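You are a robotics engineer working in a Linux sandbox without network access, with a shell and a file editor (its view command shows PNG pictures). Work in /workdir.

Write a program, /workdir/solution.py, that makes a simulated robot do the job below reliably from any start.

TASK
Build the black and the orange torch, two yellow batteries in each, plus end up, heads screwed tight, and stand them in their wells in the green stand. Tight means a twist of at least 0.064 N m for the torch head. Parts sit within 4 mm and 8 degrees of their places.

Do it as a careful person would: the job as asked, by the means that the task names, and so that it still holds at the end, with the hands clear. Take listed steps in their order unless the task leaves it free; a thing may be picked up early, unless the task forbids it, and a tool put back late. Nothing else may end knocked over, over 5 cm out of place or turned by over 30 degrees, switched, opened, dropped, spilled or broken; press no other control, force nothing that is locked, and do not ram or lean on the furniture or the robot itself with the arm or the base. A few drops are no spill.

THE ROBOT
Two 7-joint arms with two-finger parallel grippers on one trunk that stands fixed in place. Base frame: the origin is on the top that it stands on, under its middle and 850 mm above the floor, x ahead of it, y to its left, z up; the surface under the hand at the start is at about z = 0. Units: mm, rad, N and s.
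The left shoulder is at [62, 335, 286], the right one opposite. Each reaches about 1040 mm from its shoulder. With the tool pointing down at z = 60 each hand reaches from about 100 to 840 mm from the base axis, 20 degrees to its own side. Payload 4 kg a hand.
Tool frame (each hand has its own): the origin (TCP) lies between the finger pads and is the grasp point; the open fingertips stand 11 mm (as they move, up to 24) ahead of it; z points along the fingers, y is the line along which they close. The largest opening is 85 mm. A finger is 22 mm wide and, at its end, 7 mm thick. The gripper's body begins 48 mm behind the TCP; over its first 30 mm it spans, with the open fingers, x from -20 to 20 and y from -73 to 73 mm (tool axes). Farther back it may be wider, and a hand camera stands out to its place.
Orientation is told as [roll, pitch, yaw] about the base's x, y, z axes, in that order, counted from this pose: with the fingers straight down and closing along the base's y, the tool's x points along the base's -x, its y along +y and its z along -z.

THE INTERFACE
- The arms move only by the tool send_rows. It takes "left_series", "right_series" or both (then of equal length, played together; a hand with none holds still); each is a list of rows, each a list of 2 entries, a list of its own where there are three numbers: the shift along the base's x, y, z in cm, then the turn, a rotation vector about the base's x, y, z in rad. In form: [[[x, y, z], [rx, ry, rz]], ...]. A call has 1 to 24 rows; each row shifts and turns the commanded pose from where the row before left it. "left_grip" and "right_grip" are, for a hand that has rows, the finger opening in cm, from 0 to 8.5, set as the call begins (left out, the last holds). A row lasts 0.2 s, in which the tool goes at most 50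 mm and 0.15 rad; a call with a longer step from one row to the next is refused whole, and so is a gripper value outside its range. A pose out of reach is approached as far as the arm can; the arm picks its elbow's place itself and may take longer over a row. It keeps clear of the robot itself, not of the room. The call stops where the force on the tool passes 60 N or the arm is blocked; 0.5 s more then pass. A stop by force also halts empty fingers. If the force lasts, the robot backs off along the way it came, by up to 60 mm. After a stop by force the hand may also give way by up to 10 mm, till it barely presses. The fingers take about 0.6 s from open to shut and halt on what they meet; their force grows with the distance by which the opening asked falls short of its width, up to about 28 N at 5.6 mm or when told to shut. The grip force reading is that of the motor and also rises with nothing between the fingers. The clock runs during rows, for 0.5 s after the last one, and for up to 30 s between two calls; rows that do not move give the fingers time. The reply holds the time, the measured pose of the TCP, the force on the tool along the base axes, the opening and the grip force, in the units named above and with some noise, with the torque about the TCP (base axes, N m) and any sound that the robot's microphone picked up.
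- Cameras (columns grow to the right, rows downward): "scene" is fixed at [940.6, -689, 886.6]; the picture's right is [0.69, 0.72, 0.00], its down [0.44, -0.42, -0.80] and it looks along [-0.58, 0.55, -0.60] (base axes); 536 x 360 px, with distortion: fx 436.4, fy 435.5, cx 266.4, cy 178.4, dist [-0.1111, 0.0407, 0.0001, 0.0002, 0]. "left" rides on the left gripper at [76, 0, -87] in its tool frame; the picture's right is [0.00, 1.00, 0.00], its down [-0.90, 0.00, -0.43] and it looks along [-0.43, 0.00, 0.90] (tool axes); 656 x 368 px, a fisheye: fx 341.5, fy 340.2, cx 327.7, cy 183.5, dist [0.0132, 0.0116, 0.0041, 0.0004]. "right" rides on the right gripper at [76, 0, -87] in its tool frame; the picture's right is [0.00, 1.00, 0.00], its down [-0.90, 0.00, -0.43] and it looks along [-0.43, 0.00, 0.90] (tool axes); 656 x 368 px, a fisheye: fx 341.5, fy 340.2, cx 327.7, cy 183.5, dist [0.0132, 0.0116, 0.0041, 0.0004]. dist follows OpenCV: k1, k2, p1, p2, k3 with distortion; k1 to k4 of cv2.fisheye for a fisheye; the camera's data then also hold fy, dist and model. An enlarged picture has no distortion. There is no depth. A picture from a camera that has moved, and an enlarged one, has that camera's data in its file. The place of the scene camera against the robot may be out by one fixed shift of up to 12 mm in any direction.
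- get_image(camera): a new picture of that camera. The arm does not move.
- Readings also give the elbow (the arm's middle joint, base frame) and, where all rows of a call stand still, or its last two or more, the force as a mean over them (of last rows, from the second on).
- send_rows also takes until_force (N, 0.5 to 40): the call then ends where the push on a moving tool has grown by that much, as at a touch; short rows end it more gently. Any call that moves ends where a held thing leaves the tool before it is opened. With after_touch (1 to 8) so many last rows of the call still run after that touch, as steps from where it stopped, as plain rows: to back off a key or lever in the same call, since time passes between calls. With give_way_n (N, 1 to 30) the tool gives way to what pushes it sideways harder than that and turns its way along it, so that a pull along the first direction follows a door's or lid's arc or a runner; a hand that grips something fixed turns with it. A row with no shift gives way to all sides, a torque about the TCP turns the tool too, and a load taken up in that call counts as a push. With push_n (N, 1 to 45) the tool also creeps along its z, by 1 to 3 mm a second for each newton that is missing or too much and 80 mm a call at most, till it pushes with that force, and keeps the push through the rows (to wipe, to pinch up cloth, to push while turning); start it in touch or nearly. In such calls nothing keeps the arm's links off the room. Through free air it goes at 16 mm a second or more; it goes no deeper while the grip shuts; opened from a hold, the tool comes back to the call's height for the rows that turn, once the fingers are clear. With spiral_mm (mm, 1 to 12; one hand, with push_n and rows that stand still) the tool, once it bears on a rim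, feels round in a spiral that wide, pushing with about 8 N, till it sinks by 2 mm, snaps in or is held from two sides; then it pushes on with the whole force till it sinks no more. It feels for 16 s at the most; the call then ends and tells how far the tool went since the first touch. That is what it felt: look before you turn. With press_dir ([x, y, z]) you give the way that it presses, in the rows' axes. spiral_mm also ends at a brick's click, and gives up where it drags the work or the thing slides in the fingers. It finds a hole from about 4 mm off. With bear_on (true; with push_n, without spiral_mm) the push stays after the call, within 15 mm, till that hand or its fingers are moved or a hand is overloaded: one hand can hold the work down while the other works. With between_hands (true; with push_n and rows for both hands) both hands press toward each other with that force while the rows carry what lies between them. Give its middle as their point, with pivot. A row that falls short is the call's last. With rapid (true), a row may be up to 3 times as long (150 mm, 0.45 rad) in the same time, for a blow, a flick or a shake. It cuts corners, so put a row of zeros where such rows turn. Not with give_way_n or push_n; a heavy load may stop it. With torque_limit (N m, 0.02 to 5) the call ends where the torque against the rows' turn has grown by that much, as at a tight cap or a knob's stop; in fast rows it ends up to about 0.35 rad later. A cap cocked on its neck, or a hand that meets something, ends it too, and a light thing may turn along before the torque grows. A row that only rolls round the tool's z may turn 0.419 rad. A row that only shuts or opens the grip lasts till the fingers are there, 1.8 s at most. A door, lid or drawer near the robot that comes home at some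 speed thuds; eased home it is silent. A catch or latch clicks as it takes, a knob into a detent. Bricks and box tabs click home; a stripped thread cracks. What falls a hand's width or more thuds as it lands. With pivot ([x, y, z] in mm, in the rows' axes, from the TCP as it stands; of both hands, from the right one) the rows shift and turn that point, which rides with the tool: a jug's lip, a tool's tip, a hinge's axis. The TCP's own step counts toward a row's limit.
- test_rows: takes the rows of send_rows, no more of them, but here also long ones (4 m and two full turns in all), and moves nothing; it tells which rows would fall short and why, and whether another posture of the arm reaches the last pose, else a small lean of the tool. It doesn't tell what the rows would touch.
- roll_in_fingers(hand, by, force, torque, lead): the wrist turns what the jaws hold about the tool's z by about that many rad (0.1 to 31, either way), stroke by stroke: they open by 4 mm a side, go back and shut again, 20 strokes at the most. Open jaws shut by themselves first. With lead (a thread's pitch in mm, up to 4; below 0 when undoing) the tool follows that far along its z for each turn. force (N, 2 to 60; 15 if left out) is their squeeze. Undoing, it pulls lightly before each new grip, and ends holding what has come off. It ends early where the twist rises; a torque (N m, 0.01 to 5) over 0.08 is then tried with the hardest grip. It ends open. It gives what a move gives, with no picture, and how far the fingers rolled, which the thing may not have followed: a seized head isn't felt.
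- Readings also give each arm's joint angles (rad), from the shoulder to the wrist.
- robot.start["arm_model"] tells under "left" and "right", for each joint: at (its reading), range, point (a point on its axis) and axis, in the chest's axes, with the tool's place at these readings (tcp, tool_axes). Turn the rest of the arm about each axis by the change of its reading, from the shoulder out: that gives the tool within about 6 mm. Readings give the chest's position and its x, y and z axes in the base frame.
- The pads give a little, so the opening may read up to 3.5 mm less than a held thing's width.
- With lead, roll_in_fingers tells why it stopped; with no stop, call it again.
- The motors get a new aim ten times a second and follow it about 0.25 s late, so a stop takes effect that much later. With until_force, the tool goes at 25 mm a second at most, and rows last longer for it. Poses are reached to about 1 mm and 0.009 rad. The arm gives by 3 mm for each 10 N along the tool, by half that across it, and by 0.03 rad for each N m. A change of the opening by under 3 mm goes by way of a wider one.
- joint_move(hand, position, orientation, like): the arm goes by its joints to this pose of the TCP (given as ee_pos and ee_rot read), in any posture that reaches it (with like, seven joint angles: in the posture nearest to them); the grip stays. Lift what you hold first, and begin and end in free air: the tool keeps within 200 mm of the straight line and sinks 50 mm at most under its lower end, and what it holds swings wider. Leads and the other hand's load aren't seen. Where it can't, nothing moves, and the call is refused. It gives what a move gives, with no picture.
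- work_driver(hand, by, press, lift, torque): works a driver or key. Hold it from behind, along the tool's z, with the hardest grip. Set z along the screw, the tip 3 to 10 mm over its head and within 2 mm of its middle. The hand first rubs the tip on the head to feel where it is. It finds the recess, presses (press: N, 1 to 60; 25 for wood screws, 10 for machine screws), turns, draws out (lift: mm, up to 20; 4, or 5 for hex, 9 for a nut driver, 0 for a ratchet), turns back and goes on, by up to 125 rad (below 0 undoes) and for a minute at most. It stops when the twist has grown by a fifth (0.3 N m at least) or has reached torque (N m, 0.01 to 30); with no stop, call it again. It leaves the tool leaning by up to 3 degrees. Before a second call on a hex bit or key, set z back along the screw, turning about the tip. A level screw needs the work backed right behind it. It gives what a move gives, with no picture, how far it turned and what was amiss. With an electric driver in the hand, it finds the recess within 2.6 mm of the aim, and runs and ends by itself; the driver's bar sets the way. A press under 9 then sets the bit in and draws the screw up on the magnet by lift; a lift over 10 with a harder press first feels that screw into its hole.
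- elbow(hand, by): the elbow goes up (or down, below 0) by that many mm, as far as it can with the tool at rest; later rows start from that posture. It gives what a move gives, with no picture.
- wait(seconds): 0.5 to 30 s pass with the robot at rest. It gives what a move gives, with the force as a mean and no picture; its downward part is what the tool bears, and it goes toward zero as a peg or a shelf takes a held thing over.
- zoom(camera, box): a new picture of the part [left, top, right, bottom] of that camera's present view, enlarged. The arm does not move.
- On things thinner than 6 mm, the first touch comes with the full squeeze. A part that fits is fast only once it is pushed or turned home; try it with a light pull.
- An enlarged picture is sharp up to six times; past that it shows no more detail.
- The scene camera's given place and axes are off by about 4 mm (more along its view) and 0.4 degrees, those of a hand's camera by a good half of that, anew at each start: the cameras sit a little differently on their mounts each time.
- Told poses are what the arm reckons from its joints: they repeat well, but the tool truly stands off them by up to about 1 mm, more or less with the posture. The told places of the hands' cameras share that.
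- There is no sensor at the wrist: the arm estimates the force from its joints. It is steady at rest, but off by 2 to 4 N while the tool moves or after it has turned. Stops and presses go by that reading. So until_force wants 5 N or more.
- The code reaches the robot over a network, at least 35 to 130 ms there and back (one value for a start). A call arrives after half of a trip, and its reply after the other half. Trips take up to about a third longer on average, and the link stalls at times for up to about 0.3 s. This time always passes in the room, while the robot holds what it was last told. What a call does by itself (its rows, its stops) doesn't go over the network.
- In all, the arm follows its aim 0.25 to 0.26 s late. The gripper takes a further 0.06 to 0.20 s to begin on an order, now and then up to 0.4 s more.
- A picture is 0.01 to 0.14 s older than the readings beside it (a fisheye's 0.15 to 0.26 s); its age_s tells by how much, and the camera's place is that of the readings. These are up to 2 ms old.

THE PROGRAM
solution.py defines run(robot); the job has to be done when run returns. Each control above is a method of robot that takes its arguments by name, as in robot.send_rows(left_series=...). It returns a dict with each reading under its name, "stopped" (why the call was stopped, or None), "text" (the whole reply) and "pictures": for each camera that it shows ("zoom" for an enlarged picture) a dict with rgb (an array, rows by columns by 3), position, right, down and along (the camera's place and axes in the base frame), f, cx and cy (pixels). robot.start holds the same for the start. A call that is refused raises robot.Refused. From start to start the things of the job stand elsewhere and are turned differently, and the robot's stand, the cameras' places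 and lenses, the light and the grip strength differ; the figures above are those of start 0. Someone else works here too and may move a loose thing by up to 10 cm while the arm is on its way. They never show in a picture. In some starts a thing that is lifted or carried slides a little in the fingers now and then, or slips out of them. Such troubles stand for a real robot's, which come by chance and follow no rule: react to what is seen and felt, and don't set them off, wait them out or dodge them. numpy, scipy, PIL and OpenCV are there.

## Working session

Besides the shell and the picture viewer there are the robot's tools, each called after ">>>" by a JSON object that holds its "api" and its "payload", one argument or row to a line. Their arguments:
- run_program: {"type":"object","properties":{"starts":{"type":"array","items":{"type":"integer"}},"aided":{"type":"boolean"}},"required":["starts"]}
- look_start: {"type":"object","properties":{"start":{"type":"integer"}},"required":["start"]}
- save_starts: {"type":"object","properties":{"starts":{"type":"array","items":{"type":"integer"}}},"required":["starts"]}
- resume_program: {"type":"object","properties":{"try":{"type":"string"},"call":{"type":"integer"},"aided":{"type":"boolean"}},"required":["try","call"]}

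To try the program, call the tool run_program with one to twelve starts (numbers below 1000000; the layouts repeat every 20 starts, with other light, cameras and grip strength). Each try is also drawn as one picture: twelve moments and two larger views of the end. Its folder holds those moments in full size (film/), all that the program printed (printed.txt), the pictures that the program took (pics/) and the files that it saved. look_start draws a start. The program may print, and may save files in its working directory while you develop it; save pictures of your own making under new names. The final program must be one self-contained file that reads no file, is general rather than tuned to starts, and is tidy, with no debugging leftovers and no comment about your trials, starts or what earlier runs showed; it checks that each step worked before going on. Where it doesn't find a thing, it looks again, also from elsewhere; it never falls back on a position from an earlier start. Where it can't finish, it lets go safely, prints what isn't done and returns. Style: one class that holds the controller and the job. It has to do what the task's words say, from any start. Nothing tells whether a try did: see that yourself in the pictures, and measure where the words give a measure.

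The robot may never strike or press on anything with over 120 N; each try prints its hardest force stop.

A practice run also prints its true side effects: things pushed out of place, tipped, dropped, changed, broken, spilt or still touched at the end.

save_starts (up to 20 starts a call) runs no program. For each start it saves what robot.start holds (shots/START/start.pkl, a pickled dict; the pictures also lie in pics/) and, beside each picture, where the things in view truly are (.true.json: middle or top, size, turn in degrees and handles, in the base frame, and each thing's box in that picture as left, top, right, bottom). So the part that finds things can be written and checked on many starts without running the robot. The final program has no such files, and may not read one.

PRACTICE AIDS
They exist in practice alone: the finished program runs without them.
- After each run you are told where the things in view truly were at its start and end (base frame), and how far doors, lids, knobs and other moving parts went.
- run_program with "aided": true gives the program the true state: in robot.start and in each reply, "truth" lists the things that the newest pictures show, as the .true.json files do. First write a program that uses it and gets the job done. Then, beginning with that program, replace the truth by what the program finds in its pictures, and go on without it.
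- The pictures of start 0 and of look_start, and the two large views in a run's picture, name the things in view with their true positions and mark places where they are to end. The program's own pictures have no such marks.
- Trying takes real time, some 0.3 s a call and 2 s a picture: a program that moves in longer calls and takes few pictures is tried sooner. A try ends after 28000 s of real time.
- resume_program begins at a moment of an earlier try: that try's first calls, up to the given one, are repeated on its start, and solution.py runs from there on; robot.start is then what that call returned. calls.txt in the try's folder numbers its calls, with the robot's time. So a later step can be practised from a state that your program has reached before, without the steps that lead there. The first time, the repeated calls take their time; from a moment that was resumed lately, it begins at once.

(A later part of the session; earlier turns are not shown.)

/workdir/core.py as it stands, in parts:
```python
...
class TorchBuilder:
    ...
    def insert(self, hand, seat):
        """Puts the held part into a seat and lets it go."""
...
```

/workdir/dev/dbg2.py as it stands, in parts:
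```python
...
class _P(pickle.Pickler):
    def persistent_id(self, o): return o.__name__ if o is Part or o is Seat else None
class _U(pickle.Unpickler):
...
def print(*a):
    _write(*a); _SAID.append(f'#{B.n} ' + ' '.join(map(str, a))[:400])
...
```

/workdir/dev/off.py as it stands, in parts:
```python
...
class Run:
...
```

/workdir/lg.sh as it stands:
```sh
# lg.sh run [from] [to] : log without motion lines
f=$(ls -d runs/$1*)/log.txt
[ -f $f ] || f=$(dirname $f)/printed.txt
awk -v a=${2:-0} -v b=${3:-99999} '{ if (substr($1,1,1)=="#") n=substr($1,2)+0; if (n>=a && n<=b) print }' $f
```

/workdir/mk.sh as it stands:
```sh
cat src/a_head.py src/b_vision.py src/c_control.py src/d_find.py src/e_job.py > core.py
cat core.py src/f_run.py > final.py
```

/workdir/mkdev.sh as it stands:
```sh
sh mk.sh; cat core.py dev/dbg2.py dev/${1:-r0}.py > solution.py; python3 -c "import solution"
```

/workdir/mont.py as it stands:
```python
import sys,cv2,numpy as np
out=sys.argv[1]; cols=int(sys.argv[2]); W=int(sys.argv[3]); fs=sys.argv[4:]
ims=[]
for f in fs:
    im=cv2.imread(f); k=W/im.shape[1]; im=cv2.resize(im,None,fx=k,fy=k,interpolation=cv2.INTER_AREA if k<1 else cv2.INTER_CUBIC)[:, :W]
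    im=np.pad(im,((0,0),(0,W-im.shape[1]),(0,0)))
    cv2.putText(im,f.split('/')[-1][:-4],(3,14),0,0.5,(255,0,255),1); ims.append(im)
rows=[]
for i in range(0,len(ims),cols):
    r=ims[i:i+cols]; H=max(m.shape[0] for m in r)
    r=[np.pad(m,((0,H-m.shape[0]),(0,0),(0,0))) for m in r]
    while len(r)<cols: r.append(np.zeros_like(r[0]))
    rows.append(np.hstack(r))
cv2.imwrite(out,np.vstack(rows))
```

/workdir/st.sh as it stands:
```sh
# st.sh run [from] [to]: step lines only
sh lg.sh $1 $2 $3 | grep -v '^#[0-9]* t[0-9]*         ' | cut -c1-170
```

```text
truly, at the start (base frame, mm): torch barrel middle [388.0, 170.0, 162.0], turned -81.0 degrees; long life battery middle [168.0, 87.0, 25.0], turned 39.0 degrees; long life battery middle [249.0, -134.0, 25.0], turned -178.0 degrees; torch barrel middle [214.0, -53.0, 61.0], turned 52.0 degrees; long life battery middle [295.0, -174.0, 25.0], turned -2.0 degrees; long life battery middle [348.0, -142.0, 25.0], turned -109.0 degrees; torch head middle [373.0, 77.0, 51.0], turned -90.0 degrees; torch head middle [253.0, -247.0, 15.0], turned -59.0 degrees; inspection lamp switch middle [525.0, -198.0, 441.0], turned to -18.0 degrees (shut -18.0, open 18.0); black torch switch middle [370.0, 165.0, 181.0], slid to -0.0 (shut 0.0, open 7.0); optical fibre middle [422.0, 174.0, 97.0]; optical fibre middle [359.0, 209.0, 106.0]; sprung fixture plate middle [374.0, 145.0, 57.0], slid to -0.0 (shut 0.0, open 4.0); orange torch switch middle [229.0, -65.0, 79.0], slid to 0.0 (shut 0.0, open 7.0); limit switch roller lever middle [343.0, 15.0, 26.0], turned to -0.0 degrees (shut 0.0, open 9.0); banana plug middle [498.0, 59.0, 6.0], turned -62.0 degrees
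truly, at the end (base frame, mm): torch barrel middle [388.0, 170.0, 162.0], turned -81.0 degrees; long life battery middle [387.0, 172.0, 145.0], turned 56.0 degrees; long life battery middle [249.0, -134.0, 25.0], turned -178.0 degrees; torch barrel middle [214.0, -53.0, 61.0], turned 52.0 degrees; long life battery middle [295.0, -174.0, 25.0], turned -2.0 degrees; long life battery middle [348.0, -142.0, 25.0], turned -109.0 degrees; torch head middle [373.0, 77.0, 51.0], turned -90.0 degrees; torch head middle [253.0, -247.0, 15.0], turned -59.0 degrees; black torch switch middle [370.0, 165.0, 181.0], slid to 0.0 (shut 0.0, open 7.0); optical fibre middle [359.0, 209.0, 106.0]; optical fibre middle [422.0, 174.0, 97.0]; sprung fixture plate middle [374.0, 145.0, 57.0], slid to -0.0 (shut 0.0, open 4.0); tester contact slider middle [280.0, -577.0, 40.0], slid to 30.0 (shut 0.0, open 30.0); battery test button middle [242.0, -570.0, 26.0], slid to -0.0 (shut 0.0, open 3.0); battery tester middle [267.0, -535.0, 24.0], turned -90.0 degrees; blackened torch bulb middle [415.0, -550.0, 19.0], turned -90.0 degrees
truly, parts that move: inspection lamp switch turns from -18 (shut) to 18 (open) degrees: -18 at the start, -18 to -18 on the way, -18 at the end; black torch switch slides from 0 (shut) to 7 (open) mm: -0 at the start, -0 to -0 on the way, 0 at the end; sprung fixture plate slides from 0 (shut) to 4 (open) mm: -0 at the start, -0 to -0 on the way, -0 at the end; orange torch switch slides from 0 (shut) to 7 (open) mm: 0 at the start, 0 to 0 on the way, 0 at the end; limit switch roller lever turns from 0 (shut) to 9 (open) degrees: -0 at the start, -0 to -0 on the way, -0 at the end; tester contact slider slides from 0 (shut) to 30 (open) mm: 30 at the start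, 30 to 30 on the way, 30 at the end; battery test button slides from 0 (shut) to 3 (open) mm: -0 at the start, -0 to -0 on the way, -0 at the end
#76 Traceback (most recent call last):
  File "solution.py", line 1942, in run
    b.work()
    ~~~~~~^^
  File "solution.py", line 1822, in work
    steps[0][1](*steps[0][2])
    ~~~~~~~~~~~^^^^^^^^^^^^^^
  File "solution.py", line 1911, in f
    r = inner(self, *a, **k)
  File "solution.py", line 1755, in load_batteries
    self.bring(battery, Seat(colour + ' rim', barrel.top, barrel.axis, 50 - FING

start 78: the program ran to its end; ended at 112 s after 98 calls; force stops 0; side effects: none; picture: runs/019_start78/film.png
truly, at the start (base frame, mm): torch barrel middle [388.0, 220.0, 162.0], turned -81.0 degrees; long life battery middle [99.0, -77.0, 25.0], turned -65.0 degrees; long life battery middle [500.0, 157.0, 25.0], turned 177.0 degrees; torch barrel middle [228.0, 23.0, 61.0], turned 74.0 degrees; long life battery middle [370.0, -139.0, 25.0], turned -167.0 degrees; long life battery middle [93.0, 25.0, 25.0], turned 1.0 degrees; torch head middle [373.0, 127.0, 51.0], turned -90.0 degrees; torch head middle [304.0, -125.0, 15.0], turned -69.0 degrees; inspection lamp switch middle [525.0, -148.0, 441.0], turned to -18.0 degrees (shut -18.0, open 18.0); black torch switch middle [370.0, 215.0, 181.0], slid to -0.0 (shut 0.0, open 7.0); optical fibre middle [359.0, 259.0, 106.0]; optical fibre middle [422.0, 224.0, 97.0]; orange torch switch middle [246.0, 18.0, 79.0], slid to 0.0 (shut 0.0, open 7.0); sprung fixture plate middle [374.0, 195.0, 57.0], slid to -0.0 (shut 0.0, open 4.0); limit switch roller lever middle [343.0, 65.0, 26.0], turned to -0.0 degrees (shut 0.0, open 9.0); alkaline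 battery middle [347.0, -296.0, 29.0], turned -40.0 degrees
truly, at the end (base frame, mm): torch barrel middle [388.0, 220.0, 162.0], turned -81.0 degrees; long life battery middle [99.0, -77.0, 25.0], turned -65.0 degrees; long life battery middle [388.0, 222.0, 145.0], turned 174.0 degrees; torch barrel middle [228.0, 23.0, 61.0], turned 74.0 degrees; long life battery middle [370.0, -139.0, 25.0], turned -167.0 degrees; long life battery middle [93.0, 25.0, 25.0], turned 1.0 degrees; torch head middle [373.0, 127.0, 51.0], turned -90.0 degrees; torch head middle [304.0, -125.0, 15.0], turned -69.0 degrees; black torch switch middle [370.0, 215.0, 181.0], slid to 0.0 (shut 0.0, open 7.0); optical fibre middle [422.0, 224.0, 97.0]; optical fibre middle [359.0, 259.0, 106.0]; tester contact slider middle [280.0, -527.0, 40.0], slid to 30.0 (shut 0.0, open 30.0); sprung fixture plate middle [374.0, 195.0, 57.0], slid to -0.0 (shut 0.0, open 4.0); battery test button middle [242.0, -520.0, 26.0], slid to -0.0 (shut 0.0, open 3.0); battery tester middle [267.0, -485.0, 24.0], turned -90.0 degrees; blackened torch bulb middle [415.0, -500.0, 19.0], turned -90.0 degrees
truly, parts that move: inspection lamp switch turns from -18 (shut) to 18 (open) degrees: -18 at the start, -18 to -18 on the way, -18 at the end; black torch switch slides from 0 (shut) to 7 (open) mm: -0 at the start, -0 to -0 on the way, 0 at the end; orange torch switch slides from 0 (shut) to 7 (open) mm: 0 at the start, 0 to 0 on the way, 0 at the end; sprung fixture plate slides from 0 (shut) to 4 (open) mm: -0 at the start, -0 to -0 on the way, -0 at the end; limit switch roller lever turns from 0 (shut) to 9 (open) degrees: -0 at the start, -0 to -0 on the way, -0 at the end; blue torch switch slides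 from 0 (shut) to 7 (open) mm: 0 at the start, 0 to 0 on the way, 0 at the end; red torch switch slides from 0 (shut) to 7 (open) mm: 0 at the start, 0 to 0 on the way, 0 at the end; tester contact slider slides from 0 (shut) to 30 (open) mm: 30 at the start, 30 to 30 on the way, 30 at the end
#68 the left hand missed the yellow battery
#70 the yellow battery is not where it was
#98 Traceback (most recent call last):
  File "solution.py", line 1942, in run
    b.work()
    ~~~~~~^^
  File "solution.py", line 1822, in work
    steps[0][1](*steps[0][2])
    ~~~~~~~~~~~^^^^^^^^^^^^^^
  File "solution.py", line 1911, in f
    r = inner(self, *a, **k)
  File "solution.py", line 1755, in load_batteries
    self.bring(battery, Seat(colour + ' rim', barrel.top, barrel.axis, 50 - FING

start 79: the program ran to its end; ended at 97 s after 86 calls; force stops 0; side effects: none; picture: runs/019_start79/film.png
truly, at the start (base frame, mm): torch barrel middle [338.0, 270.0, 162.0], turned -81.0 degrees; long life battery middle [46.0, -141.0, 25.0], turned 166.0 degrees; long life battery middle [209.0, -157.0, 25.0], turned -39.0 degrees; torch barrel middle [101.0, -95.0, 61.0], turned -89.0 degrees; long life battery middle [317.0, -116.0, 25.0], turned -147.0 degrees; long life battery middle [154.0, -40.0, 25.0], turned 92.0 degrees; torch head middle [323.0, 177.0, 51.0], turned -90.0 degrees; torch head middle [242.0, -56.0, 15.0], turned -57.0 degrees; black torch switch middle [320.0, 265.0, 181.0], slid to -0.0 (shut 0.0, open 7.0); optical fibre middle [372.0, 274.0, 97.0]; optical fibre middle [309.0, 309.0, 106.0]; sprung fixture plate middle [324.0, 245.0, 57.0], slid to -0.0 (shut 0.0, open 4.0); optical fibre middle [350.0, 48.0, 60.0]; torch head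 middle [500.0, -308.0, 135.0], turned -82.0 degrees; banana plug middle [448.0, 159.0, 6.0], turned -62.0 degrees; limit switch roller lever middle [293.0, 115.0, 26.0], turned to -0.0 degrees (shut 0.0, open 9.0)
truly, at the end (base frame, mm): torch barrel middle [338.0, 270.0, 162.0], turned -82.0 degrees; long life battery middle [46.0, -141.0, 25.0], turned 166.0 degrees; long life battery middle [209.0, -157.0, 25.0], turned -39.0 degrees; torch barrel middle [101.0, -95.0, 61.0], turned -89.0 degrees; long life battery middle [317.0, -116.0, 25.0], turned -147.0 degrees; long life battery middle [338.0, 271.0, 145.0], turned 170.0 degrees; torch head middle [323.0, 177.0, 51.0], turned -90.0 degrees; torch head middle [242.0, -56.0, 15.0], turned -57.0 degrees; black torch switch middle [321.0, 265.0, 181.0], slid to 0.0 (shut 0.0, open 7.0); optical fibre middle [309.0, 309.0, 106.0]; optical fibre middle [372.0, 274.0, 97.0]; sprung fixture plate middle [324.0, 245.0, 57.0], slid to -0.0 (shut 0.0, open 4.0); tester contact slider middle [230.0, -477.0, 40.0], slid to 30.0 (shut 0.0, open 30.0); battery test button middle [192.0, -470.0, 26.0], slid to -0.0 (shut 0.0, open 3.0); torch head middle [500.0, -438.0, 135.0], turned -87.0 degrees; blackened torch bulb middle [365.0, -450.0, 19.0], turned -90.0 degrees
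truly, parts that move: black torch switch slides from 0 (shut) to 7 (open) mm: -0 at the start, -0 to -0 on the way, 0 at the end; sprung fixture plate slides from 0 (shut) to 4 (open) mm: -0 at the start, -0 to -0 on the way, -0 at the end; limit switch roller lever turns from 0 (shut) to 9 (open) degrees: -0 at the start, -0 to -0 on the way, -0 at the end; blue torch switch slides from 0 (shut) to 7 (open) mm: 0 at the start, 0 to 0 on the way, 0 at the end; orange torch switch slides from 0 (shut) to 7 (open) mm: 0 at the start, 0 to 0 on the way, 0 at the end; red torch switch slides from 0 (shut) to 7 (open) mm: 0 at the start, 0 to 0 on the way, 0 at the end; tester contact slider slides from 0 (shut) to 30 (open) mm: 30 at the start, 30 to 30 on the way, 30 at the end; battery test button slides from 0 (shut) to 3 (open) mm: -0 at the start, -0 to -0 on the way, -0 at the end
#86 Traceback (most recent call last):
  File "solution.py", line 1942, in run
    b.work()
    ~~~~~~^^
  File "solution.py", line 1822, in work
    steps[0][1](*steps[0][2])
    ~~~~~~~~~~~^^^^^^^^^^^^^^
  File "solution.py", line 1911, in f
    r = inner(self, *a, **k)
  File "solution.py", line 1755, in load_batteries
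    self.bring(battery, Seat(colour + ' rim', barrel.top, barrel.axis, 50 - FING
```

```bash
cd /workdir && tail -45 runs/019_start57/log.txt | cut -c1-220; sh st.sh 019_start62 66 119 | cut -c1-160 | grep -v ' fit '
```

```text
#62 t74     = True
#63 t75         send l n3 p[170.7, 85.6, 88.6] F[0.5, -2.2, -1.7] w25.9 g39.6 e28 q  
#63 t75   insert left <seat black rim [393.35 163.58 221.74]>
#64 t77         send l n6 p[278.0, 123.3, 215.4] F[0.2, -4.0, 0.7] w25.9 g40.3 e10 q[0.6, 0.3, -0.0, 1.9, -0.1, 1.2, -0.7]  
#65 t79         send l n6 p[400.1, 152.9, 311.9] F[1.0, -0.4, -0.5] w25.9 g39.8 e4 q[0.5, 0.4, 0.1, 1.4, -0.1, 1.7, -0.7]  
#65 t79    gauge left
#66 t79       fit yellow battery top [400.55 153.76 308.33] axis [ 0.09 -0.12  0.99] share 0.97 n 132
#66 t79     = True
#66 t79     hold <yellow battery [ 1.71 -0.22  3.27] [-0.24 -0.   -0.97]> None
#67 t79       fit black rim top [393.52 163.68 221.74] axis [ 0.07 -0.12  0.99] share 0.89 n 104
#68 t80         send l n2 p[397.6, 152.6, 302.1] F[1.1, 0.0, 0.3] w25.9 g39.8 e4 q  
#69 t81         send l n1 p[397.3, 156.8, 280.4] F[2.2, -1.2, -0.5] w25.9 g39.9 e5 q  
#70 t82         send l n1 p[397.4, 156.6, 280.7] F[2.2, -1.5, 0.6] w25.9 g39.7 e5 q  
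#71 t82         send l n1 p[396.5, 156.3, 280.8] F[2.3, -1.7, -0.3] w25.9 g39.7 e4 q  
#71 t82    lower left <seat black rim [393.51 163.67 221.74]> 24.00
#72 t84         send l n15 p[396.3, 156.0, 275.0] F[-0.3, -0.6, -1.0] w25.9 g39.8 e4 q[0.5, 0.4, 0.1, 1.5, -0.1, 1.6, -0.6] {'until_force': 5} STOP stopped in row 6 (left hand): the force on the tool changed by as much a
#73 t87         send l n13 p[394.8, 158.9, 252.1] F[-1.3, 0.4, 1.7] w25.9 g39.7 e4 q[0.5, 0.4, 0.1, 1.5, -0.1, 1.5, -0.6] {'until_force': 5} 
#73 t87     = 22.86
#74 t88         send l n1 p[394.8, 158.9, 252.2] F[-2.0, 0.6, 2.3] w42.4 g0.1 e4 q {'left_grip': 4.2} 
#75 t90         send l n3 p[398.5, 153.5, 297.6] F[-1.5, 1.0, -1.2] w42.4 g0.0 e3 q  
#75 t90   count_batteries <black barrel [393.35 163.58 221.74] [ 0.07 -0.12  0.99]>
#76 t91         send l n4 p[325.1, 152.7, 301.2] F[-0.7, 1.3, 0.2] w42.4 g0.1 e6 q[0.6, 0.1, -0.0, 1.8, 0.1, 1.4, -0.7]  
#77 t91       fit black rim top [393.92 163.29 221.8 ] axis [ 0.07 -0.12  0.99] share 0.99 n 139
#77 t91    = 1
Traceback (most recent call last):
  File "solution.py", line 1942, in run
    b.work()
    ~~~~~~^^
  File "solution.py", line 1822, in work
    steps[0][1](*steps[0][2])
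    ~~~~~~~~~~~^^^^^^^^^^^^^^
  File "solution.py", line 1911, in f
    r = inner(self, *a, **k)
  File "solution.py", line 1755, in load_batteries
    self.bring(battery, Seat(colour + ' rim', barrel.top, barrel.axis, 50 - FINGER_REACH - 3, False), loaded)
    ~~~~~~~~~~^^^^^^^^^^^^^^^^^^^^^^^^^^^^^^^^^^^^^^^^^^^^^^^^^^^^^^^^^^^^^^^^^^^^^^^^^^^^^^^^^^^^^^^^^^^^^^^
  File "solution.py", line 1908, in f
    if snap: self.snap(name)
             ~~~~~~~~~^^^^^^
  File "solution.py", line 1895, in snap
    with open(f's{self.n:03d}_{tag}.pkl', 'wb') as f: _P(f).dump(d)
                                                      ~~~~~~~~~~^^^
_pickle.PicklingError: Can't pickle <class '<run_path>.Grasp'>: import of module '<run_path>' failed

#77 t91 END cpu 6
#67 t85    examine left <yellow battery [284.59  40.46  50.  ] [-0. -0.  1.]>
#68 t85     key None
#68 t85    plan_grasp <yellow battery [284.17  48.93  50.  ] [-0. -0.  1.]> <seat black rim [392.11 113.04 222.2 ]>
#68 t85     = <grasp left [284.17  48.93  51.  ] z[ 0.  0. -1.] x[-0.97 -0.26 -0.  ] o46.0 True>
#71 t90    take left <yellow battery [284.17  48.93  50.  ] [-0. -0.  1.]> <yellow battery [284.17  48.93  50.  ] [-0. -0.  1.]>
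#72 t91     = True
the yellow battery slipped from the left hand
#74 t94   pick <yellow battery [284.17  48.93  50.  ] [-0. -0.  1.]> <seat black rim [392.11 113.04 222.2 ]>
#74 t94    plan_grasp <yellow battery [284.17  48.93  50.  ] [-0. -0.  1.]> <seat black rim [392.11 113.04 222.2 ]>
#74 t94     = <grasp left [284.17  48.93  51.  ] z[ 0.  0. -1.] x[-0.97 -0.26 -0.  ] o46.0 True>
#76 t97    examine left <yellow battery [284.17  48.93  50.  ] [-0. -0.  1.]>
the yellow battery is not where it was
#77 t97   pick <yellow battery None [-0. -0.  1.]> <seat black rim [392.11 113.04 222.2 ]>
#77 t97    search [<yellow battery None [-0. -0.  1.]>]
#78 t97     recognise left [280.  18.  25.] [<yellow battery None [-0. -0.  1.]>] 16
#79 t97      = True
#79 t97    examine_end <yellow battery [283.77 -12.05  11.91] [-0.03 -1.    0.02]>
#81 t101     examine left <yellow battery [283.77 -12.05  11.91] [-0.03 -1.    0.02]>
#82 t101      key None
#82 t101    plan_grasp <yellow battery [283.38 -10.37  12.46] [-0.01 -1.    0.01]> <seat black rim [392.11 113.04 222.2 ]>
#82 t101     = <grasp left [283.47  -4.21  28.46] z[ 0.    0.24 -0.97] x[-0.01 -0.97 -0.24] o37.0 True>
#84 t103    examine left <yellow battery [283.38 -10.37  12.46] [-0.01 -1.    0.01]>
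#85 t103     key None
#85 t103    plan_grasp <yellow battery [283.2  -10.07  12.85] [-0.01 -1.    0.02]> <seat black rim [392.11 113.04 222.2 ]>
#85 t103     = <grasp left [283.26  -3.91  28.45] z[ 0.    0.24 -0.97] x[-0.01 -0.97 -0.24] o37.0 True>
the left hand met something beside the yellow battery
#90 t110   pick <yellow battery [283.2  -10.07  12.85] [-0.01 -1.    0.02]> <seat black rim [392.11 113.04 222.2 ]>
#90 t110    examine_end <yellow battery [283.2  -10.07  12.85] [-0.01 -1.    0.02]>
#91 t111     examine left <yellow battery [283.2  -10.07  12.85] [-0.01 -1.    0.02]>
#92 t111      key None
#92 t111    plan_grasp <yellow battery [283.64 -12.42  13.36] [-0.01 -1.    0.02]> <seat black rim [392.11 113.04 222.2 ]>
#92 t111     = <grasp left [283.81  -0.42  26.73] z[-0.   -0.02 -1.  ] x[ 0.01  1.   -0.02] o37.0 True>
#97 t122    examine left <yellow battery [283.64 -12.42  13.36] [-0.01 -1.    0.02]>
#98 t122     key None
#98 t122    plan_grasp <yellow battery [282.03 -12.06  12.58] [-0.03 -1.    0.02]> <seat black rim [392.11 113.04 222.2 ]>
#98 t122     = <grasp left [282.4   -0.07  26.7 ] z[-0.   -0.02 -1.  ] x[ 0.03  1.   -0.02] o37.0 True>
#102 t127    take left <yellow battery [282.03 -12.06  12.58] [-0.03 -1.    0.02]> <yellow battery [282.03 -12.06  12.58] [-0.03 -1.    0.02]>
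#103 t128     = True
#104 t129    gauge left
#105 t129     = True
#105 t129     hold <yellow battery [-11.48  -0.28  14.96] [-1.    0.01  0.02]> None
#105 t129   insert left <seat black rim [392.11 113.04 222.2 ]>
#107 t134    gauge left
#108 t134     = True
#108 t134     hold <yellow battery [-10.49  -0.15  15.16] [-1.    0.01  0.01]> None
#113 t138    lower left <seat black rim [392.11 113.04 222.2 ]> 24.00
#114 t142     = 24.61
#116 t144   count_batteries <black barrel [392.11 113.04 222.2 ] [ 0.07 -0.12  0.99]>
#119 t150    = 1
Traceback (most recent call last):
  File "solution.py", line 1942, in run
    b.work()
    ~~~~~~^^
  File "solution.py", line 1822, in work
    steps[0][1](*steps[0][2])
    ~~~~~~~~~~~^^^^^^^^^^^^^^
  File "solution.py", line 1911, in f
    r = inner(self, *a, **k)
  File "solution.py", line 1755, in load_batteries
    self.bring(battery, Seat(colour + ' rim', barrel.top, barrel.axis, 50 - FINGER_REACH - 3, False), loaded)
    ~~~~~~~~~~^^^^^^^^^^^^^^^^^^^^^^^^^^^^^^^^^^^^^^^^^^^^^^^^^^^^^^^^^^^^^^^^^^^^^^^^^^^^^^^^^^^^^^^^^^^^^^^
  File "solution.py", line 1908, in f
    if snap: self.snap(name)
             ~~~~~~~~~^^^^^^
  File "solution.py", line 1895, in snap
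    with open(f's{self.n:03d}_{tag}.pkl', 'wb') as f: _P(f).dump(d)
                                                      ~~~~~~~~~~^^^
_pickle.PicklingError: Can't pickle <class '<run_path>.Grasp'>: import of module '<run_path>' failed

#119 t150 END cpu 9
```

```bash
cd /workdir && sed -i 's/o is Part or o is Seat else None/o is Part or o is Seat or o is Grasp else None/' dev/dbg2.py && sh lg.sh 019_start62 72 102 | cut -c1-250 | grep -v ' fit ' ; python3 - <<'E'
import sys; sys.path.insert(0,'dev')
from off import *
r=Run('019_start62')
for n in (82,85,92,98): print(n,[ (t['name'],t['centre'],t.get('tilt')) for t in r.truths[n] if abs(t['centre'][1]-0)<70])
E
python3 mont.py v/m.png 4 450 runs/019_start62/v082.png runs/019_start62/v085.png runs/019_start62/v092.png runs/019_start62/v098.png
```

```text
#72 t91         send l n1 p[284.4, 48.8, 51.2] F[-0.6, -1.8, -1.5] w26.0 g39.1 e33 q {'left_grip': 0.0} 
#72 t91     = True
#73 t92         send l n3 p[283.8, 49.1, 86.2] F[0.4, 1.4, -2.0] w0.0 g31.5 e36 q  
#74 t94         wait l n0 p[283.9, 48.9, 85.8] F[0.8, -0.3, -1.4] w0.0 g32.1 e36 q[0.7, 0.5, -0.2, 2.1, 0.2, 0.6, 1.8] {'seconds': 2} 
#74 t94         wait r n0 p[279.6, -579.7, 300.3] F[2.3, -2.2, -1.3] w85.2 g0.0 e2 q[-0.6, 0.1, 0.2, 1.8, -0.0, 1.3, 1.3] {'seconds': 2} 
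the yellow battery slipped from the left hand
#74 t94   pick <yellow battery [284.17  48.93  50.  ] [-0. -0.  1.]> <seat black rim [392.11 113.04 222.2 ]>
#74 t94    plan_grasp <yellow battery [284.17  48.93  50.  ] [-0. -0.  1.]> <seat black rim [392.11 113.04 222.2 ]>
#74 t94     = <grasp left [284.17  48.93  51.  ] z[ 0.  0. -1.] x[-0.97 -0.26 -0.  ] o46.0 True>
#75 t96         send l n1 p[283.9, 48.9, 85.8] F[0.4, -0.1, -2.0] w46.8 g0.1 e36 q {'left_grip': 4.6} 
#76 t97         send l n2 p[284.2, 49.1, 121.3] F[0.8, 0.8, -1.1] w46.8 g0.0 e33 q  
#76 t97    examine left <yellow battery [284.17  48.93  50.  ] [-0. -0.  1.]>
the yellow battery is not where it was
#77 t97   pick <yellow battery None [-0. -0.  1.]> <seat black rim [392.11 113.04 222.2 ]>
#77 t97    search [<yellow battery None [-0. -0.  1.]>]
#78 t97     recognise left [280.  18.  25.] [<yellow battery None [-0. -0.  1.]>] 16
#79 t97      = True
#79 t97    examine_end <yellow battery [283.77 -12.05  11.91] [-0.03 -1.    0.02]>
#80 t100         send l n6 p[283.9, -0.7, 107.8] F[-0.4, 1.0, -1.0] w46.8 g0.1 e3 q[1.1, 0.6, 0.0, 1.8, 0.1, 0.9, 1.1]  
#81 t101         send l n5 p[283.1, -35.1, 99.7] F[-3.3, -0.1, 0.6] w46.8 g0.0 e29 q[1.2, 0.7, 0.2, 1.6, 0.0, 1.1, 0.5]  
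#81 t101     examine left <yellow battery [283.77 -12.05  11.91] [-0.03 -1.    0.02]>
#82 t101      key None
#82 t101    plan_grasp <yellow battery [283.38 -10.37  12.46] [-0.01 -1.    0.01]> <seat black rim [392.11 113.04 222.2 ]>
#82 t101     = <grasp left [283.47  -4.21  28.46] z[ 0.    0.24 -0.97] x[-0.01 -0.97 -0.24] o37.0 True>
#83 t102         send l n1 p[282.8, -35.3, 100.1] F[-2.4, 0.4, -0.4] w36.8 g0.0 e29 q {'left_grip': 3.7} 
#84 t103         send l n2 p[283.5, -4.0, 98.2] F[-4.0, -0.4, 1.3] w36.8 g0.1 e28 q  
#84 t103    examine left <yellow battery [283.38 -10.37  12.46] [-0.01 -1.    0.01]>
#85 t103     key None
#85 t103    plan_grasp <yellow battery [283.2  -10.07  12.85] [-0.01 -1.    0.02]> <seat black rim [392.11 113.04 222.2 ]>
#85 t103     = <grasp left [283.26  -3.91  28.45] z[ 0.    0.24 -0.97] x[-0.01 -0.97 -0.24] o37.0 True>
#86 t105         send l n2 p[283.6, -3.8, 62.5] F[-4.3, -1.3, 2.7] w36.8 g0.1 e29 q  
#87 t105         send l n1 p[283.5, -3.9, 62.9] F[-3.3, 0.2, 2.8] w36.8 g0.1 e28 q  
#88 t108         send l n9 p[283.5, -5.1, 35.0] F[1.5, 0.2, -0.5] w36.8 g0.0 e28 q[1.2, 0.7, 0.2, 1.8, 0.0, 0.8, 0.5] {'until_force': 7} STOP stopped in row 9 (left hand): the force on the tool changed by as much as was asked; the commanded pose now 
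#89 t109         send l n2 p[282.5, -5.0, 34.3] F[-2.1, -1.4, -1.2] w36.8 g0.1 e28 q {'until_force': 7} STOP stopped in row 2 (left hand): the force on the tool changed by as much as was asked; the commanded pose now lies on the row's line, as far al
#90 t110         send l n2 p[284.3, -3.5, 82.6] F[-2.1, -0.2, -1.5] w36.8 g0.1 e24 q  
the left hand met something beside the yellow battery
#90 t110   pick <yellow battery [283.2  -10.07  12.85] [-0.01 -1.    0.02]> <seat black rim [392.11 113.04 222.2 ]>
#90 t110    examine_end <yellow battery [283.2  -10.07  12.85] [-0.01 -1.    0.02]>
#91 t111         send l n2 p[282.6, -33.3, 100.4] F[-2.2, 0.2, -0.1] w36.8 g0.1 e24 q  
#91 t111     examine left <yellow battery [283.2  -10.07  12.85] [-0.01 -1.    0.02]>
#92 t111      key None
#92 t111    plan_grasp <yellow battery [283.64 -12.42  13.36] [-0.01 -1.    0.02]> <seat black rim [392.11 113.04 222.2 ]>
#92 t111     = <grasp left [283.81  -0.42  26.73] z[-0.   -0.02 -1.  ] x[ 0.01  1.   -0.02] o37.0 True>
#93 t114         send l n9 p[283.7, -21.9, 98.5] F[-2.0, -1.3, -0.9] w36.8 g0.0 e72 q[1.4, 0.6, 0.5, 1.8, -0.2, 0.9, -0.4]  
#94 t116         join l n0 p[284.2, -21.5, 98.5] F[-4.0, 0.5, -0.8] w36.8 g0.1 e6 q[1.1, 0.6, 0.0, 1.8, 0.1, 0.9, -0.7]  
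#95 t118         send l n8 p[283.5, -10.7, 97.4] F[-2.9, -2.3, -1.4] w36.8 g0.0 e33 q[1.2, 0.6, 0.3, 1.9, -0.1, 0.8, -1.5]  
#96 t120         send l n8 p[283.6, -0.9, 97.5] F[-2.3, 1.3, -1.7] w36.8 g0.0 e66 q[1.3, 0.5, 0.5, 2.0, -0.4, 0.7, -2.1]  
#97 t122         join l n0 p[283.3, -1.4, 97.6] F[-1.4, 0.8, -1.0] w36.8 g0.1 e6 q[1.0, 0.5, -0.0, 2.0, -0.0, 0.7, -2.5]  
#97 t122    examine left <yellow battery [283.64 -12.42  13.36] [-0.01 -1.    0.02]>
#98 t122     key None
#98 t122    plan_grasp <yellow battery [282.03 -12.06  12.58] [-0.03 -1.    0.02]> <seat black rim [392.11 113.04 222.2 ]>
#98 t122     = <grasp left [282.4   -0.07  26.7 ] z[-0.   -0.02 -1.  ] x[ 0.03  1.   -0.02] o37.0 True>
#99 t123         send l n2 p[282.7, 0.2, 60.6] F[-1.1, -0.2, -0.9] w36.8 g0.1 e8 q  
#100 t124         send l n1 p[282.6, 0.5, 60.7] F[0.0, -0.7, -2.7] w36.8 g0.1 e5 q  
#101 t125         send l n1 p[282.5, 0.3, 60.8] F[0.4, -0.6, -2.8] w36.8 g0.0 e5 q  
#102 t127         send l n9 p[282.6, 0.1, 26.4] F[-0.3, -1.4, 2.2] w36.8 g0.0 e7 q[1.0, 0.7, -0.0, 2.0, -0.0, 0.4, -2.5] {'until_force': 7} 
#102 t127    take left <yellow battery [282.03 -12.06  12.58] [-0.03 -1.    0.02]> <yellow battery [282.03 -12.06  12.58] [-0.03 -1.    0.02]>
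82 [('long life battery', [284.0, 13.0, 13.0], 90), ('torch head', [373.0, 27.0, 51.0], 180), ('limit switch roller lever', [343.0, -35.0, 26.0], None), ('banana plug', [498.0, 9.0, 6.0], 90)]
85 [('long life battery', [284.0, 13.0, 13.0], 90), ('torch head', [373.0, 27.0, 51.0], 180), ('limit switch roller lever', [343.0, -35.0, 26.0], None), ('banana plug', [498.0, 9.0, 6.0], 90)]
92 [('long life battery', [284.0, 13.0, 13.0], 90), ('torch head', [373.0, 27.0, 51.0], 180), ('limit switch roller lever', [343.0, -35.0, 26.0], None), ('banana plug', [498.0, 9.0, 6.0], 90)]
98 [('long life battery', [284.0, 13.0, 13.0], 90), ('torch head', [373.0, 27.0, 51.0], 180), ('limit switch roller lever', [343.0, -35.0, 26.0], None), ('banana plug', [498.0, 9.0, 6.0], 90)]
```

View /workdir/v/m.png

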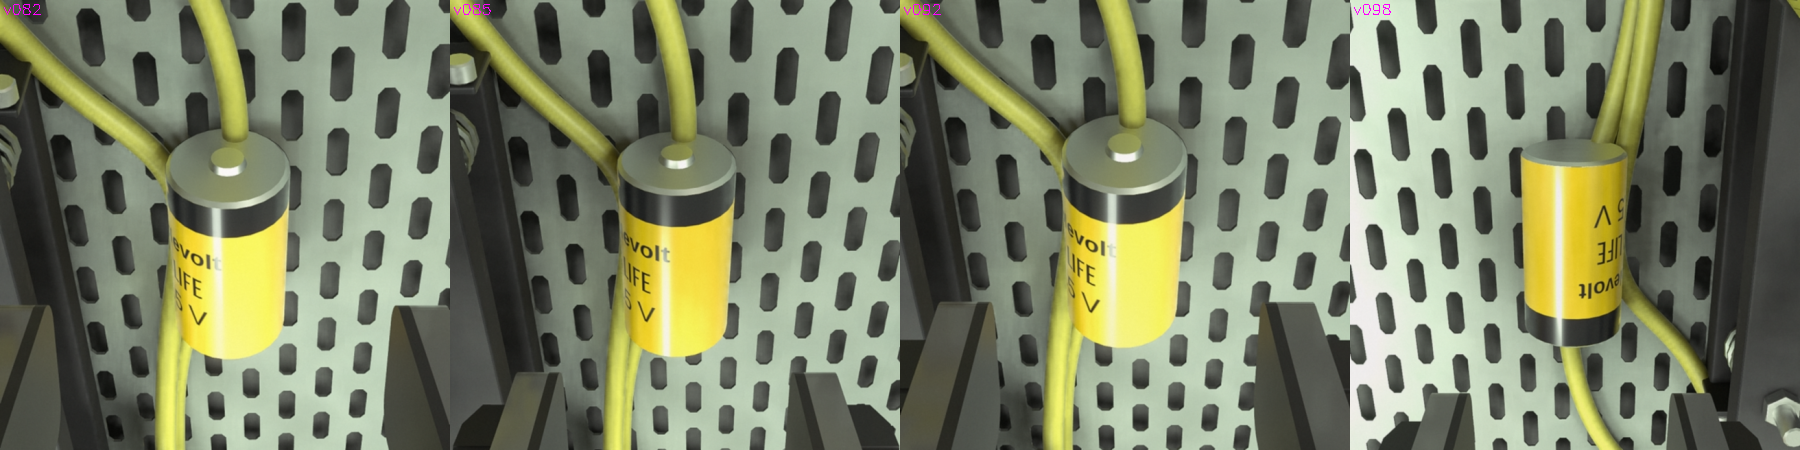

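```bash
cd /workdir && sh mkdev.sh && python3 - <<'E'
import runpy,io,numpy as np
g=runpy.run_path('solution.py')
f=io.BytesIO(); g['_P'](f).dump({'a':g['Grasp']('l',np.zeros(3),np.eye(3),np.zeros(3),1.,True),'p':g['Part']('a','b')}); print(len(f.getvalue()))
E
rm -rf runs/019_* runs/00* runs/010* runs/011* runs/012*; df -h /workdir | tail -1
```

```text
607
/dev/vda        252G  8.0G   74G  10% /
```

>>> {"api": "run_program", "payload": {
  "starts": [57,62,68,71,72,73,74,75,76,77,78,79],
  "aided": true
}}

```text
start 57: the program ran to its end; ended at 426 s after 335 calls; force stops 0; side effects: none; picture: runs/020_start57/film.png
truly, at the start (base frame, mm): torch barrel middle [388.0, 170.0, 162.0], turned -81.0 degrees; long life battery middle [168.0, 87.0, 25.0], turned 39.0 degrees; long life battery middle [249.0, -134.0, 25.0], turned -178.0 degrees; torch barrel middle [214.0, -53.0, 61.0], turned 52.0 degrees; long life battery middle [295.0, -174.0, 25.0], turned -2.0 degrees; long life battery middle [348.0, -142.0, 25.0], turned -109.0 degrees; torch head middle [373.0, 77.0, 51.0], turned -90.0 degrees; torch head middle [253.0, -247.0, 15.0], turned -59.0 degrees; black torch switch middle [370.0, 165.0, 181.0], slid to -0.0 (shut 0.0, open 7.0); optical fibre middle [359.0, 209.0, 106.0]; optical fibre middle [422.0, 174.0, 97.0]; torch head middle [550.0, -408.0, 135.0], turned -82.0 degrees; sprung fixture plate middle [374.0, 145.0, 57.0], slid to -0.0 (shut 0.0, open 4.0); alkaline battery middle [347.0, -346.0, 29.0], turned -40.0 degrees; rechargeable battery middle [295.0, -344.0, 29.0], turned -90.0 degrees; torch head middle [550.0, -473.0, 135.0], turned -102.0 degrees
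truly, at the end (base frame, mm): torch barrel middle [388.0, 171.0, 162.0], turned -82.0 degrees; long life battery middle [388.0, 172.0, 145.0], turned 61.0 degrees; long life battery middle [249.0, -134.0, 25.0], turned -178.0 degrees; torch barrel middle [214.0, -53.0, 61.0], turned 52.0 degrees; long life battery middle [295.0, -174.0, 25.0], turned -2.0 degrees; long life battery middle [380.0, -58.0, 41.0], turned -120.0 degrees; torch head middle [373.0, 77.0, 51.0], turned -90.0 degrees; torch head middle [253.0, -247.0, 15.0], turned -59.0 degrees; tester contact slider middle [280.0, -577.0, 40.0], slid to 30.0 (shut 0.0, open 30.0); battery test button middle [242.0, -570.0, 26.0], slid to -0.0 (shut 0.0, open 3.0); battery tester middle [267.0, -535.0, 24.0], turned -90.0 degrees; acrylic post middle [145.0, 514.0, 39.0], turned -90.0 degrees; blackened torch bulb middle [415.0, -550.0, 19.0], turned -90.0 degrees; acrylic post middle [145.0, 466.0, 39.0], turned -90.0 degrees; torch head middle [550.0, -538.0, 135.0], turned -87.0 degrees; torch bulb middle [415.0, -510.0, 19.0], turned -90.0 degrees
truly, parts that move: black torch switch slides from 0 (shut) to 7 (open) mm: -0 at the start, -0 to -0 on the way, 0 at the end; sprung fixture plate slides from 0 (shut) to 4 (open) mm: -0 at the start, -0 to -0 on the way, -0 at the end; red torch switch slides from 0 (shut) to 7 (open) mm: 0 at the start, 0 to 0 on the way, 0 at the end; tester contact slider slides from 0 (shut) to 30 (open) mm: 30 at the start, 30 to 30 on the way, 30 at the end; battery test button slides from 0 (shut) to 3 (open) mm: -0 at the start, -0 to -0 on the way, -0 at the end; limit switch roller lever turns from 0 (shut) to 9 (open) degrees: -0 at the start, -0 to -0 on the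 way, -0 at the end; orange torch switch slides from 0 (shut) to 7 (open) mm: 0 at the start, 0 to 0 on the way, 0 at the end; orange torch tail spring slides from 0 (shut) to 4 (open) mm: -0 at the start, -0 to -0 on the way, -0 at the end
#86 the yellow battery slipped from the left hand
#119 the yellow battery is not where it was
#150 no hand can grip the yellow battery
#181 no hand can grip the yellow battery
#254 the yellow battery is not where it was
#331 Stopped: not to be found: yellow battery. Not done: load the black barrel; screw on t

start 62: the program ran to its end; ended at 520 s after 308 calls; force stops 0; side effects: none; picture: runs/020_start62/film.png
truly, at the start (base frame, mm): torch barrel middle [388.0, 120.0, 162.0], turned -81.0 degrees; long life battery middle [209.0, -205.0, 25.0], turned 78.0 degrees; long life battery middle [401.0, -267.0, 25.0], turned -93.0 degrees; torch barrel middle [228.0, -124.0, 61.0], turned 7.0 degrees; long life battery middle [29.0, -126.0, 25.0], turned 64.0 degrees; long life battery middle [285.0, 50.0, 25.0], turned 89.0 degrees; torch head middle [373.0, 27.0, 51.0], turned -90.0 degrees; torch head middle [273.0, -277.0, 15.0], turned -61.0 degrees; black torch switch middle [370.0, 115.0, 181.0], slid to -0.0 (shut 0.0, open 7.0); torch head middle [550.0, -458.0, 135.0], turned -82.0 degrees; optical fibre middle [422.0, 124.0, 97.0]; torch head middle [550.0, -523.0, 135.0], turned -102.0 degrees; alkaline battery middle [347.0, -396.0, 29.0], turned -40.0 degrees; torch middle [549.0, -458.0, 69.0], turned -82.0 degrees; red torch switch middle [531.0, -519.0, 87.0], slid to 0.0 (shut 0.0, open 7.0); optical fibre middle [358.0, 159.0, 106.0]
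truly, at the end (base frame, mm): torch barrel middle [446.0, -333.0, 67.0], turned 151.0 degrees; long life battery middle [445.0, -334.0, 97.0], turned -11.0 degrees; long life battery middle [445.0, -417.0, 47.0], turned -149.0 degrees; torch barrel middle [445.0, -416.0, 67.0], turned -150.0 degrees; long life battery middle [445.0, -417.0, 97.0], turned -41.0 degrees; long life battery middle [445.0, -334.0, 47.0], turned -24.0 degrees; torch head middle [446.0, -334.0, 133.0], turned 50.0 degrees; torch head middle [445.0, -416.0, 133.0], turned -128.0 degrees; tester contact slider middle [280.0, -627.0, 40.0], slid to 30.0 (shut 0.0, open 30.0); battery test button middle [242.0, -620.0, 26.0], slid to -0.0 (shut 0.0, open 3.0); battery tester middle [267.0, -585.0, 24.0], turned -90.0 degrees; rechargeable battery middle [295.0, -451.0, 29.0], turned -65.0 degrees; alkaline battery middle [243.0, -449.0, 29.0], turned -115.0 degrees; zinc carbon battery middle [347.0, -453.0, 29.0], turned -15.0 degrees; torch bulb middle [415.0, -560.0, 19.0], turned -90.0 degrees; blackened torch bulb middle [415.0, -600.0, 19.0], turned -90.0 degrees
truly, parts that move: black torch switch slides from 0 (shut) to 7 (open) mm: -0 at the start, -0 to -0 on the way, -0 at the end; red torch switch slides from 0 (shut) to 7 (open) mm: 0 at the start, 0 to 0 on the way, 0 at the end; sprung fixture plate slides from 0 (shut) to 4 (open) mm: -0 at the start, -0 to -0 on the way, -0 at the end; orange torch switch slides from 0 (shut) to 7 (open) mm: 0 at the start, 0 to 0 on the way, -0 at the end; blue torch switch slides from 0 (shut) to 7 (open) mm: 0 at the start, 0 to 0 on the way, 0 at the end; tester contact slider slides from 0 (shut) to 30 (open) mm: 30 at the start,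 30 to 30 on the way, 30 at the end; battery test button slides from 0 (shut) to 3 (open) mm: -0 at the start, -0 to -0 on the way, -0 at the end; limit switch roller lever turns from 0 (shut) to 9 (open) degrees: -0 at the start, -0 to -0 on the way, -0 at the end
#306 Both torches are built and stand in their wells.

start 68: the program ran to its end; ended at 518 s after 306 calls; force stops 0; side effects: none; picture: runs/020_start68/film.png
truly, at the start (base frame, mm): torch barrel middle [338.0, 270.0, 162.0], turned -81.0 degrees; long life battery middle [474.0, 6.0, 25.0], turned -96.0 degrees; long life battery middle [207.0, 262.0, 25.0], turned 89.0 degrees; torch barrel middle [74.0, -69.0, 61.0], turned 121.0 degrees; long life battery middle [186.0, 198.0, 25.0], turned -39.0 degrees; long life battery middle [150.0, 45.0, 25.0], turned -2.0 degrees; torch head middle [323.0, 177.0, 51.0], turned -90.0 degrees; torch head middle [153.0, -151.0, 15.0], turned -87.0 degrees; optical fibre middle [350.0, 48.0, 60.0]; optical fibre middle [439.0, -48.0, 56.0]; black torch switch middle [320.0, 265.0, 181.0], slid to -0.0 (shut 0.0, open 7.0); limit switch roller lever middle [293.0, 115.0, 26.0], turned to -0.0 degrees (shut 0.0, open 9.0); torch bulb middle [565.0, -43.0, 40.0], turned 160.0 degrees; optical fibre middle [372.0, 274.0, 97.0]; banana plug middle [448.0, 159.0, 6.0], turned -62.0 degrees; sprung fixture plate middle [324.0, 245.0, 57.0], slid to -0.0 (shut 0.0, open 4.0)
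truly, at the end (base frame, mm): torch barrel middle [394.0, -184.0, 67.0], turned -119.0 degrees; long life battery middle [394.0, -269.0, 47.0], turned -133.0 degrees; long life battery middle [394.0, -185.0, 47.0], turned 47.0 degrees; torch barrel middle [394.0, -267.0, 67.0], turned -134.0 degrees; long life battery middle [394.0, -185.0, 97.0], turned -108.0 degrees; long life battery middle [394.0, -269.0, 97.0], turned -25.0 degrees; torch head middle [394.0, -184.0, 133.0], turned 96.0 degrees; torch head middle [394.0, -268.0, 133.0], turned -77.0 degrees; tester contact slider middle [230.0, -477.0, 40.0], slid to 30.0 (shut 0.0, open 30.0); torch head middle [500.0, -438.0, 135.0], turned -87.0 degrees; battery test button middle [192.0, -470.0, 26.0], slid to -0.0 (shut 0.0, open 3.0); blackened torch bulb middle [365.0, -450.0, 19.0], turned -90.0 degrees; acrylic post middle [95.0, 566.0, 39.0], turned -90.0 degrees; green torch switch middle [481.0, -439.0, 87.0], slid to 0.0 (shut 0.0, open 7.0); acrylic post middle [95.0, 614.0, 39.0], turned -90.0 degrees; battery tester middle [217.0, -435.0, 24.0], turned -90.0 degrees
truly, parts that move: black torch switch slides from 0 (shut) to 7 (open) mm: -0 at the start, -0 to -0 on the way, -0 at the end; limit switch roller lever turns from 0 (shut) to 9 (open) degrees: -0 at the start, -0 to 0.6 on the way, -0 at the end; sprung fixture plate slides from 0 (shut) to 4 (open) mm: -0 at the start, -0 to 0.5 on the way, -0 at the end; orange torch switch slides from 0 (shut) to 7 (open) mm: 0 at the start, 0 to 0 on the way, -0 at the end; blue torch switch slides from 0 (shut) to 7 (open) mm: 0 at the start, 0 to 0 on the way, 0 at the end; red torch switch slides from 0 (shut) to 7 (open) mm: 0 at the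 start, 0 to 0 on the way, 0 at the end; tester contact slider slides from 0 (shut) to 30 (open) mm: 30 at the start, 30 to 30 on the way, 30 at the end; battery test button slides from 0 (shut) to 3 (open) mm: -0 at the start, -0 to -0 on the way, -0 at the end
#301 Both torches are built and stand in their wells.

start 71: the program ran to its end; ended at 620 s after 377 calls; force stops 0; side effects: none; picture: runs/020_start71/film.png
truly, at the start (base frame, mm): torch barrel middle [338.0, 270.0, 162.0], turned -81.0 degrees; long life battery middle [326.0, -116.0, 25.0], turned 35.0 degrees; long life battery middle [83.0, -102.0, 25.0], turned -178.0 degrees; torch barrel middle [205.0, 28.0, 61.0], turned 143.0 degrees; long life battery middle [210.0, 198.0, 25.0], turned -113.0 degrees; long life battery middle [208.0, 114.0, 25.0], turned 5.0 degrees; torch head middle [323.0, 177.0, 51.0], turned -90.0 degrees; torch head middle [214.0, -84.0, 15.0], turned -60.0 degrees; inspection lamp switch middle [475.0, -98.0, 441.0], turned to -18.0 degrees (shut -18.0, open 18.0); black torch switch middle [320.0, 265.0, 181.0], slid to -0.0 (shut 0.0, open 7.0); optical fibre middle [372.0, 274.0, 97.0]; optical fibre middle [309.0, 309.0, 106.0]; optical fibre middle [439.0, -48.0, 56.0]; optical fibre middle [350.0, 48.0, 60.0]; orange torch switch middle [216.0, 43.0, 79.0], slid to 0.0 (shut 0.0, open 7.0); sprung fixture plate middle [324.0, 245.0, 57.0], slid to -0.0 (shut 0.0, open 4.0)
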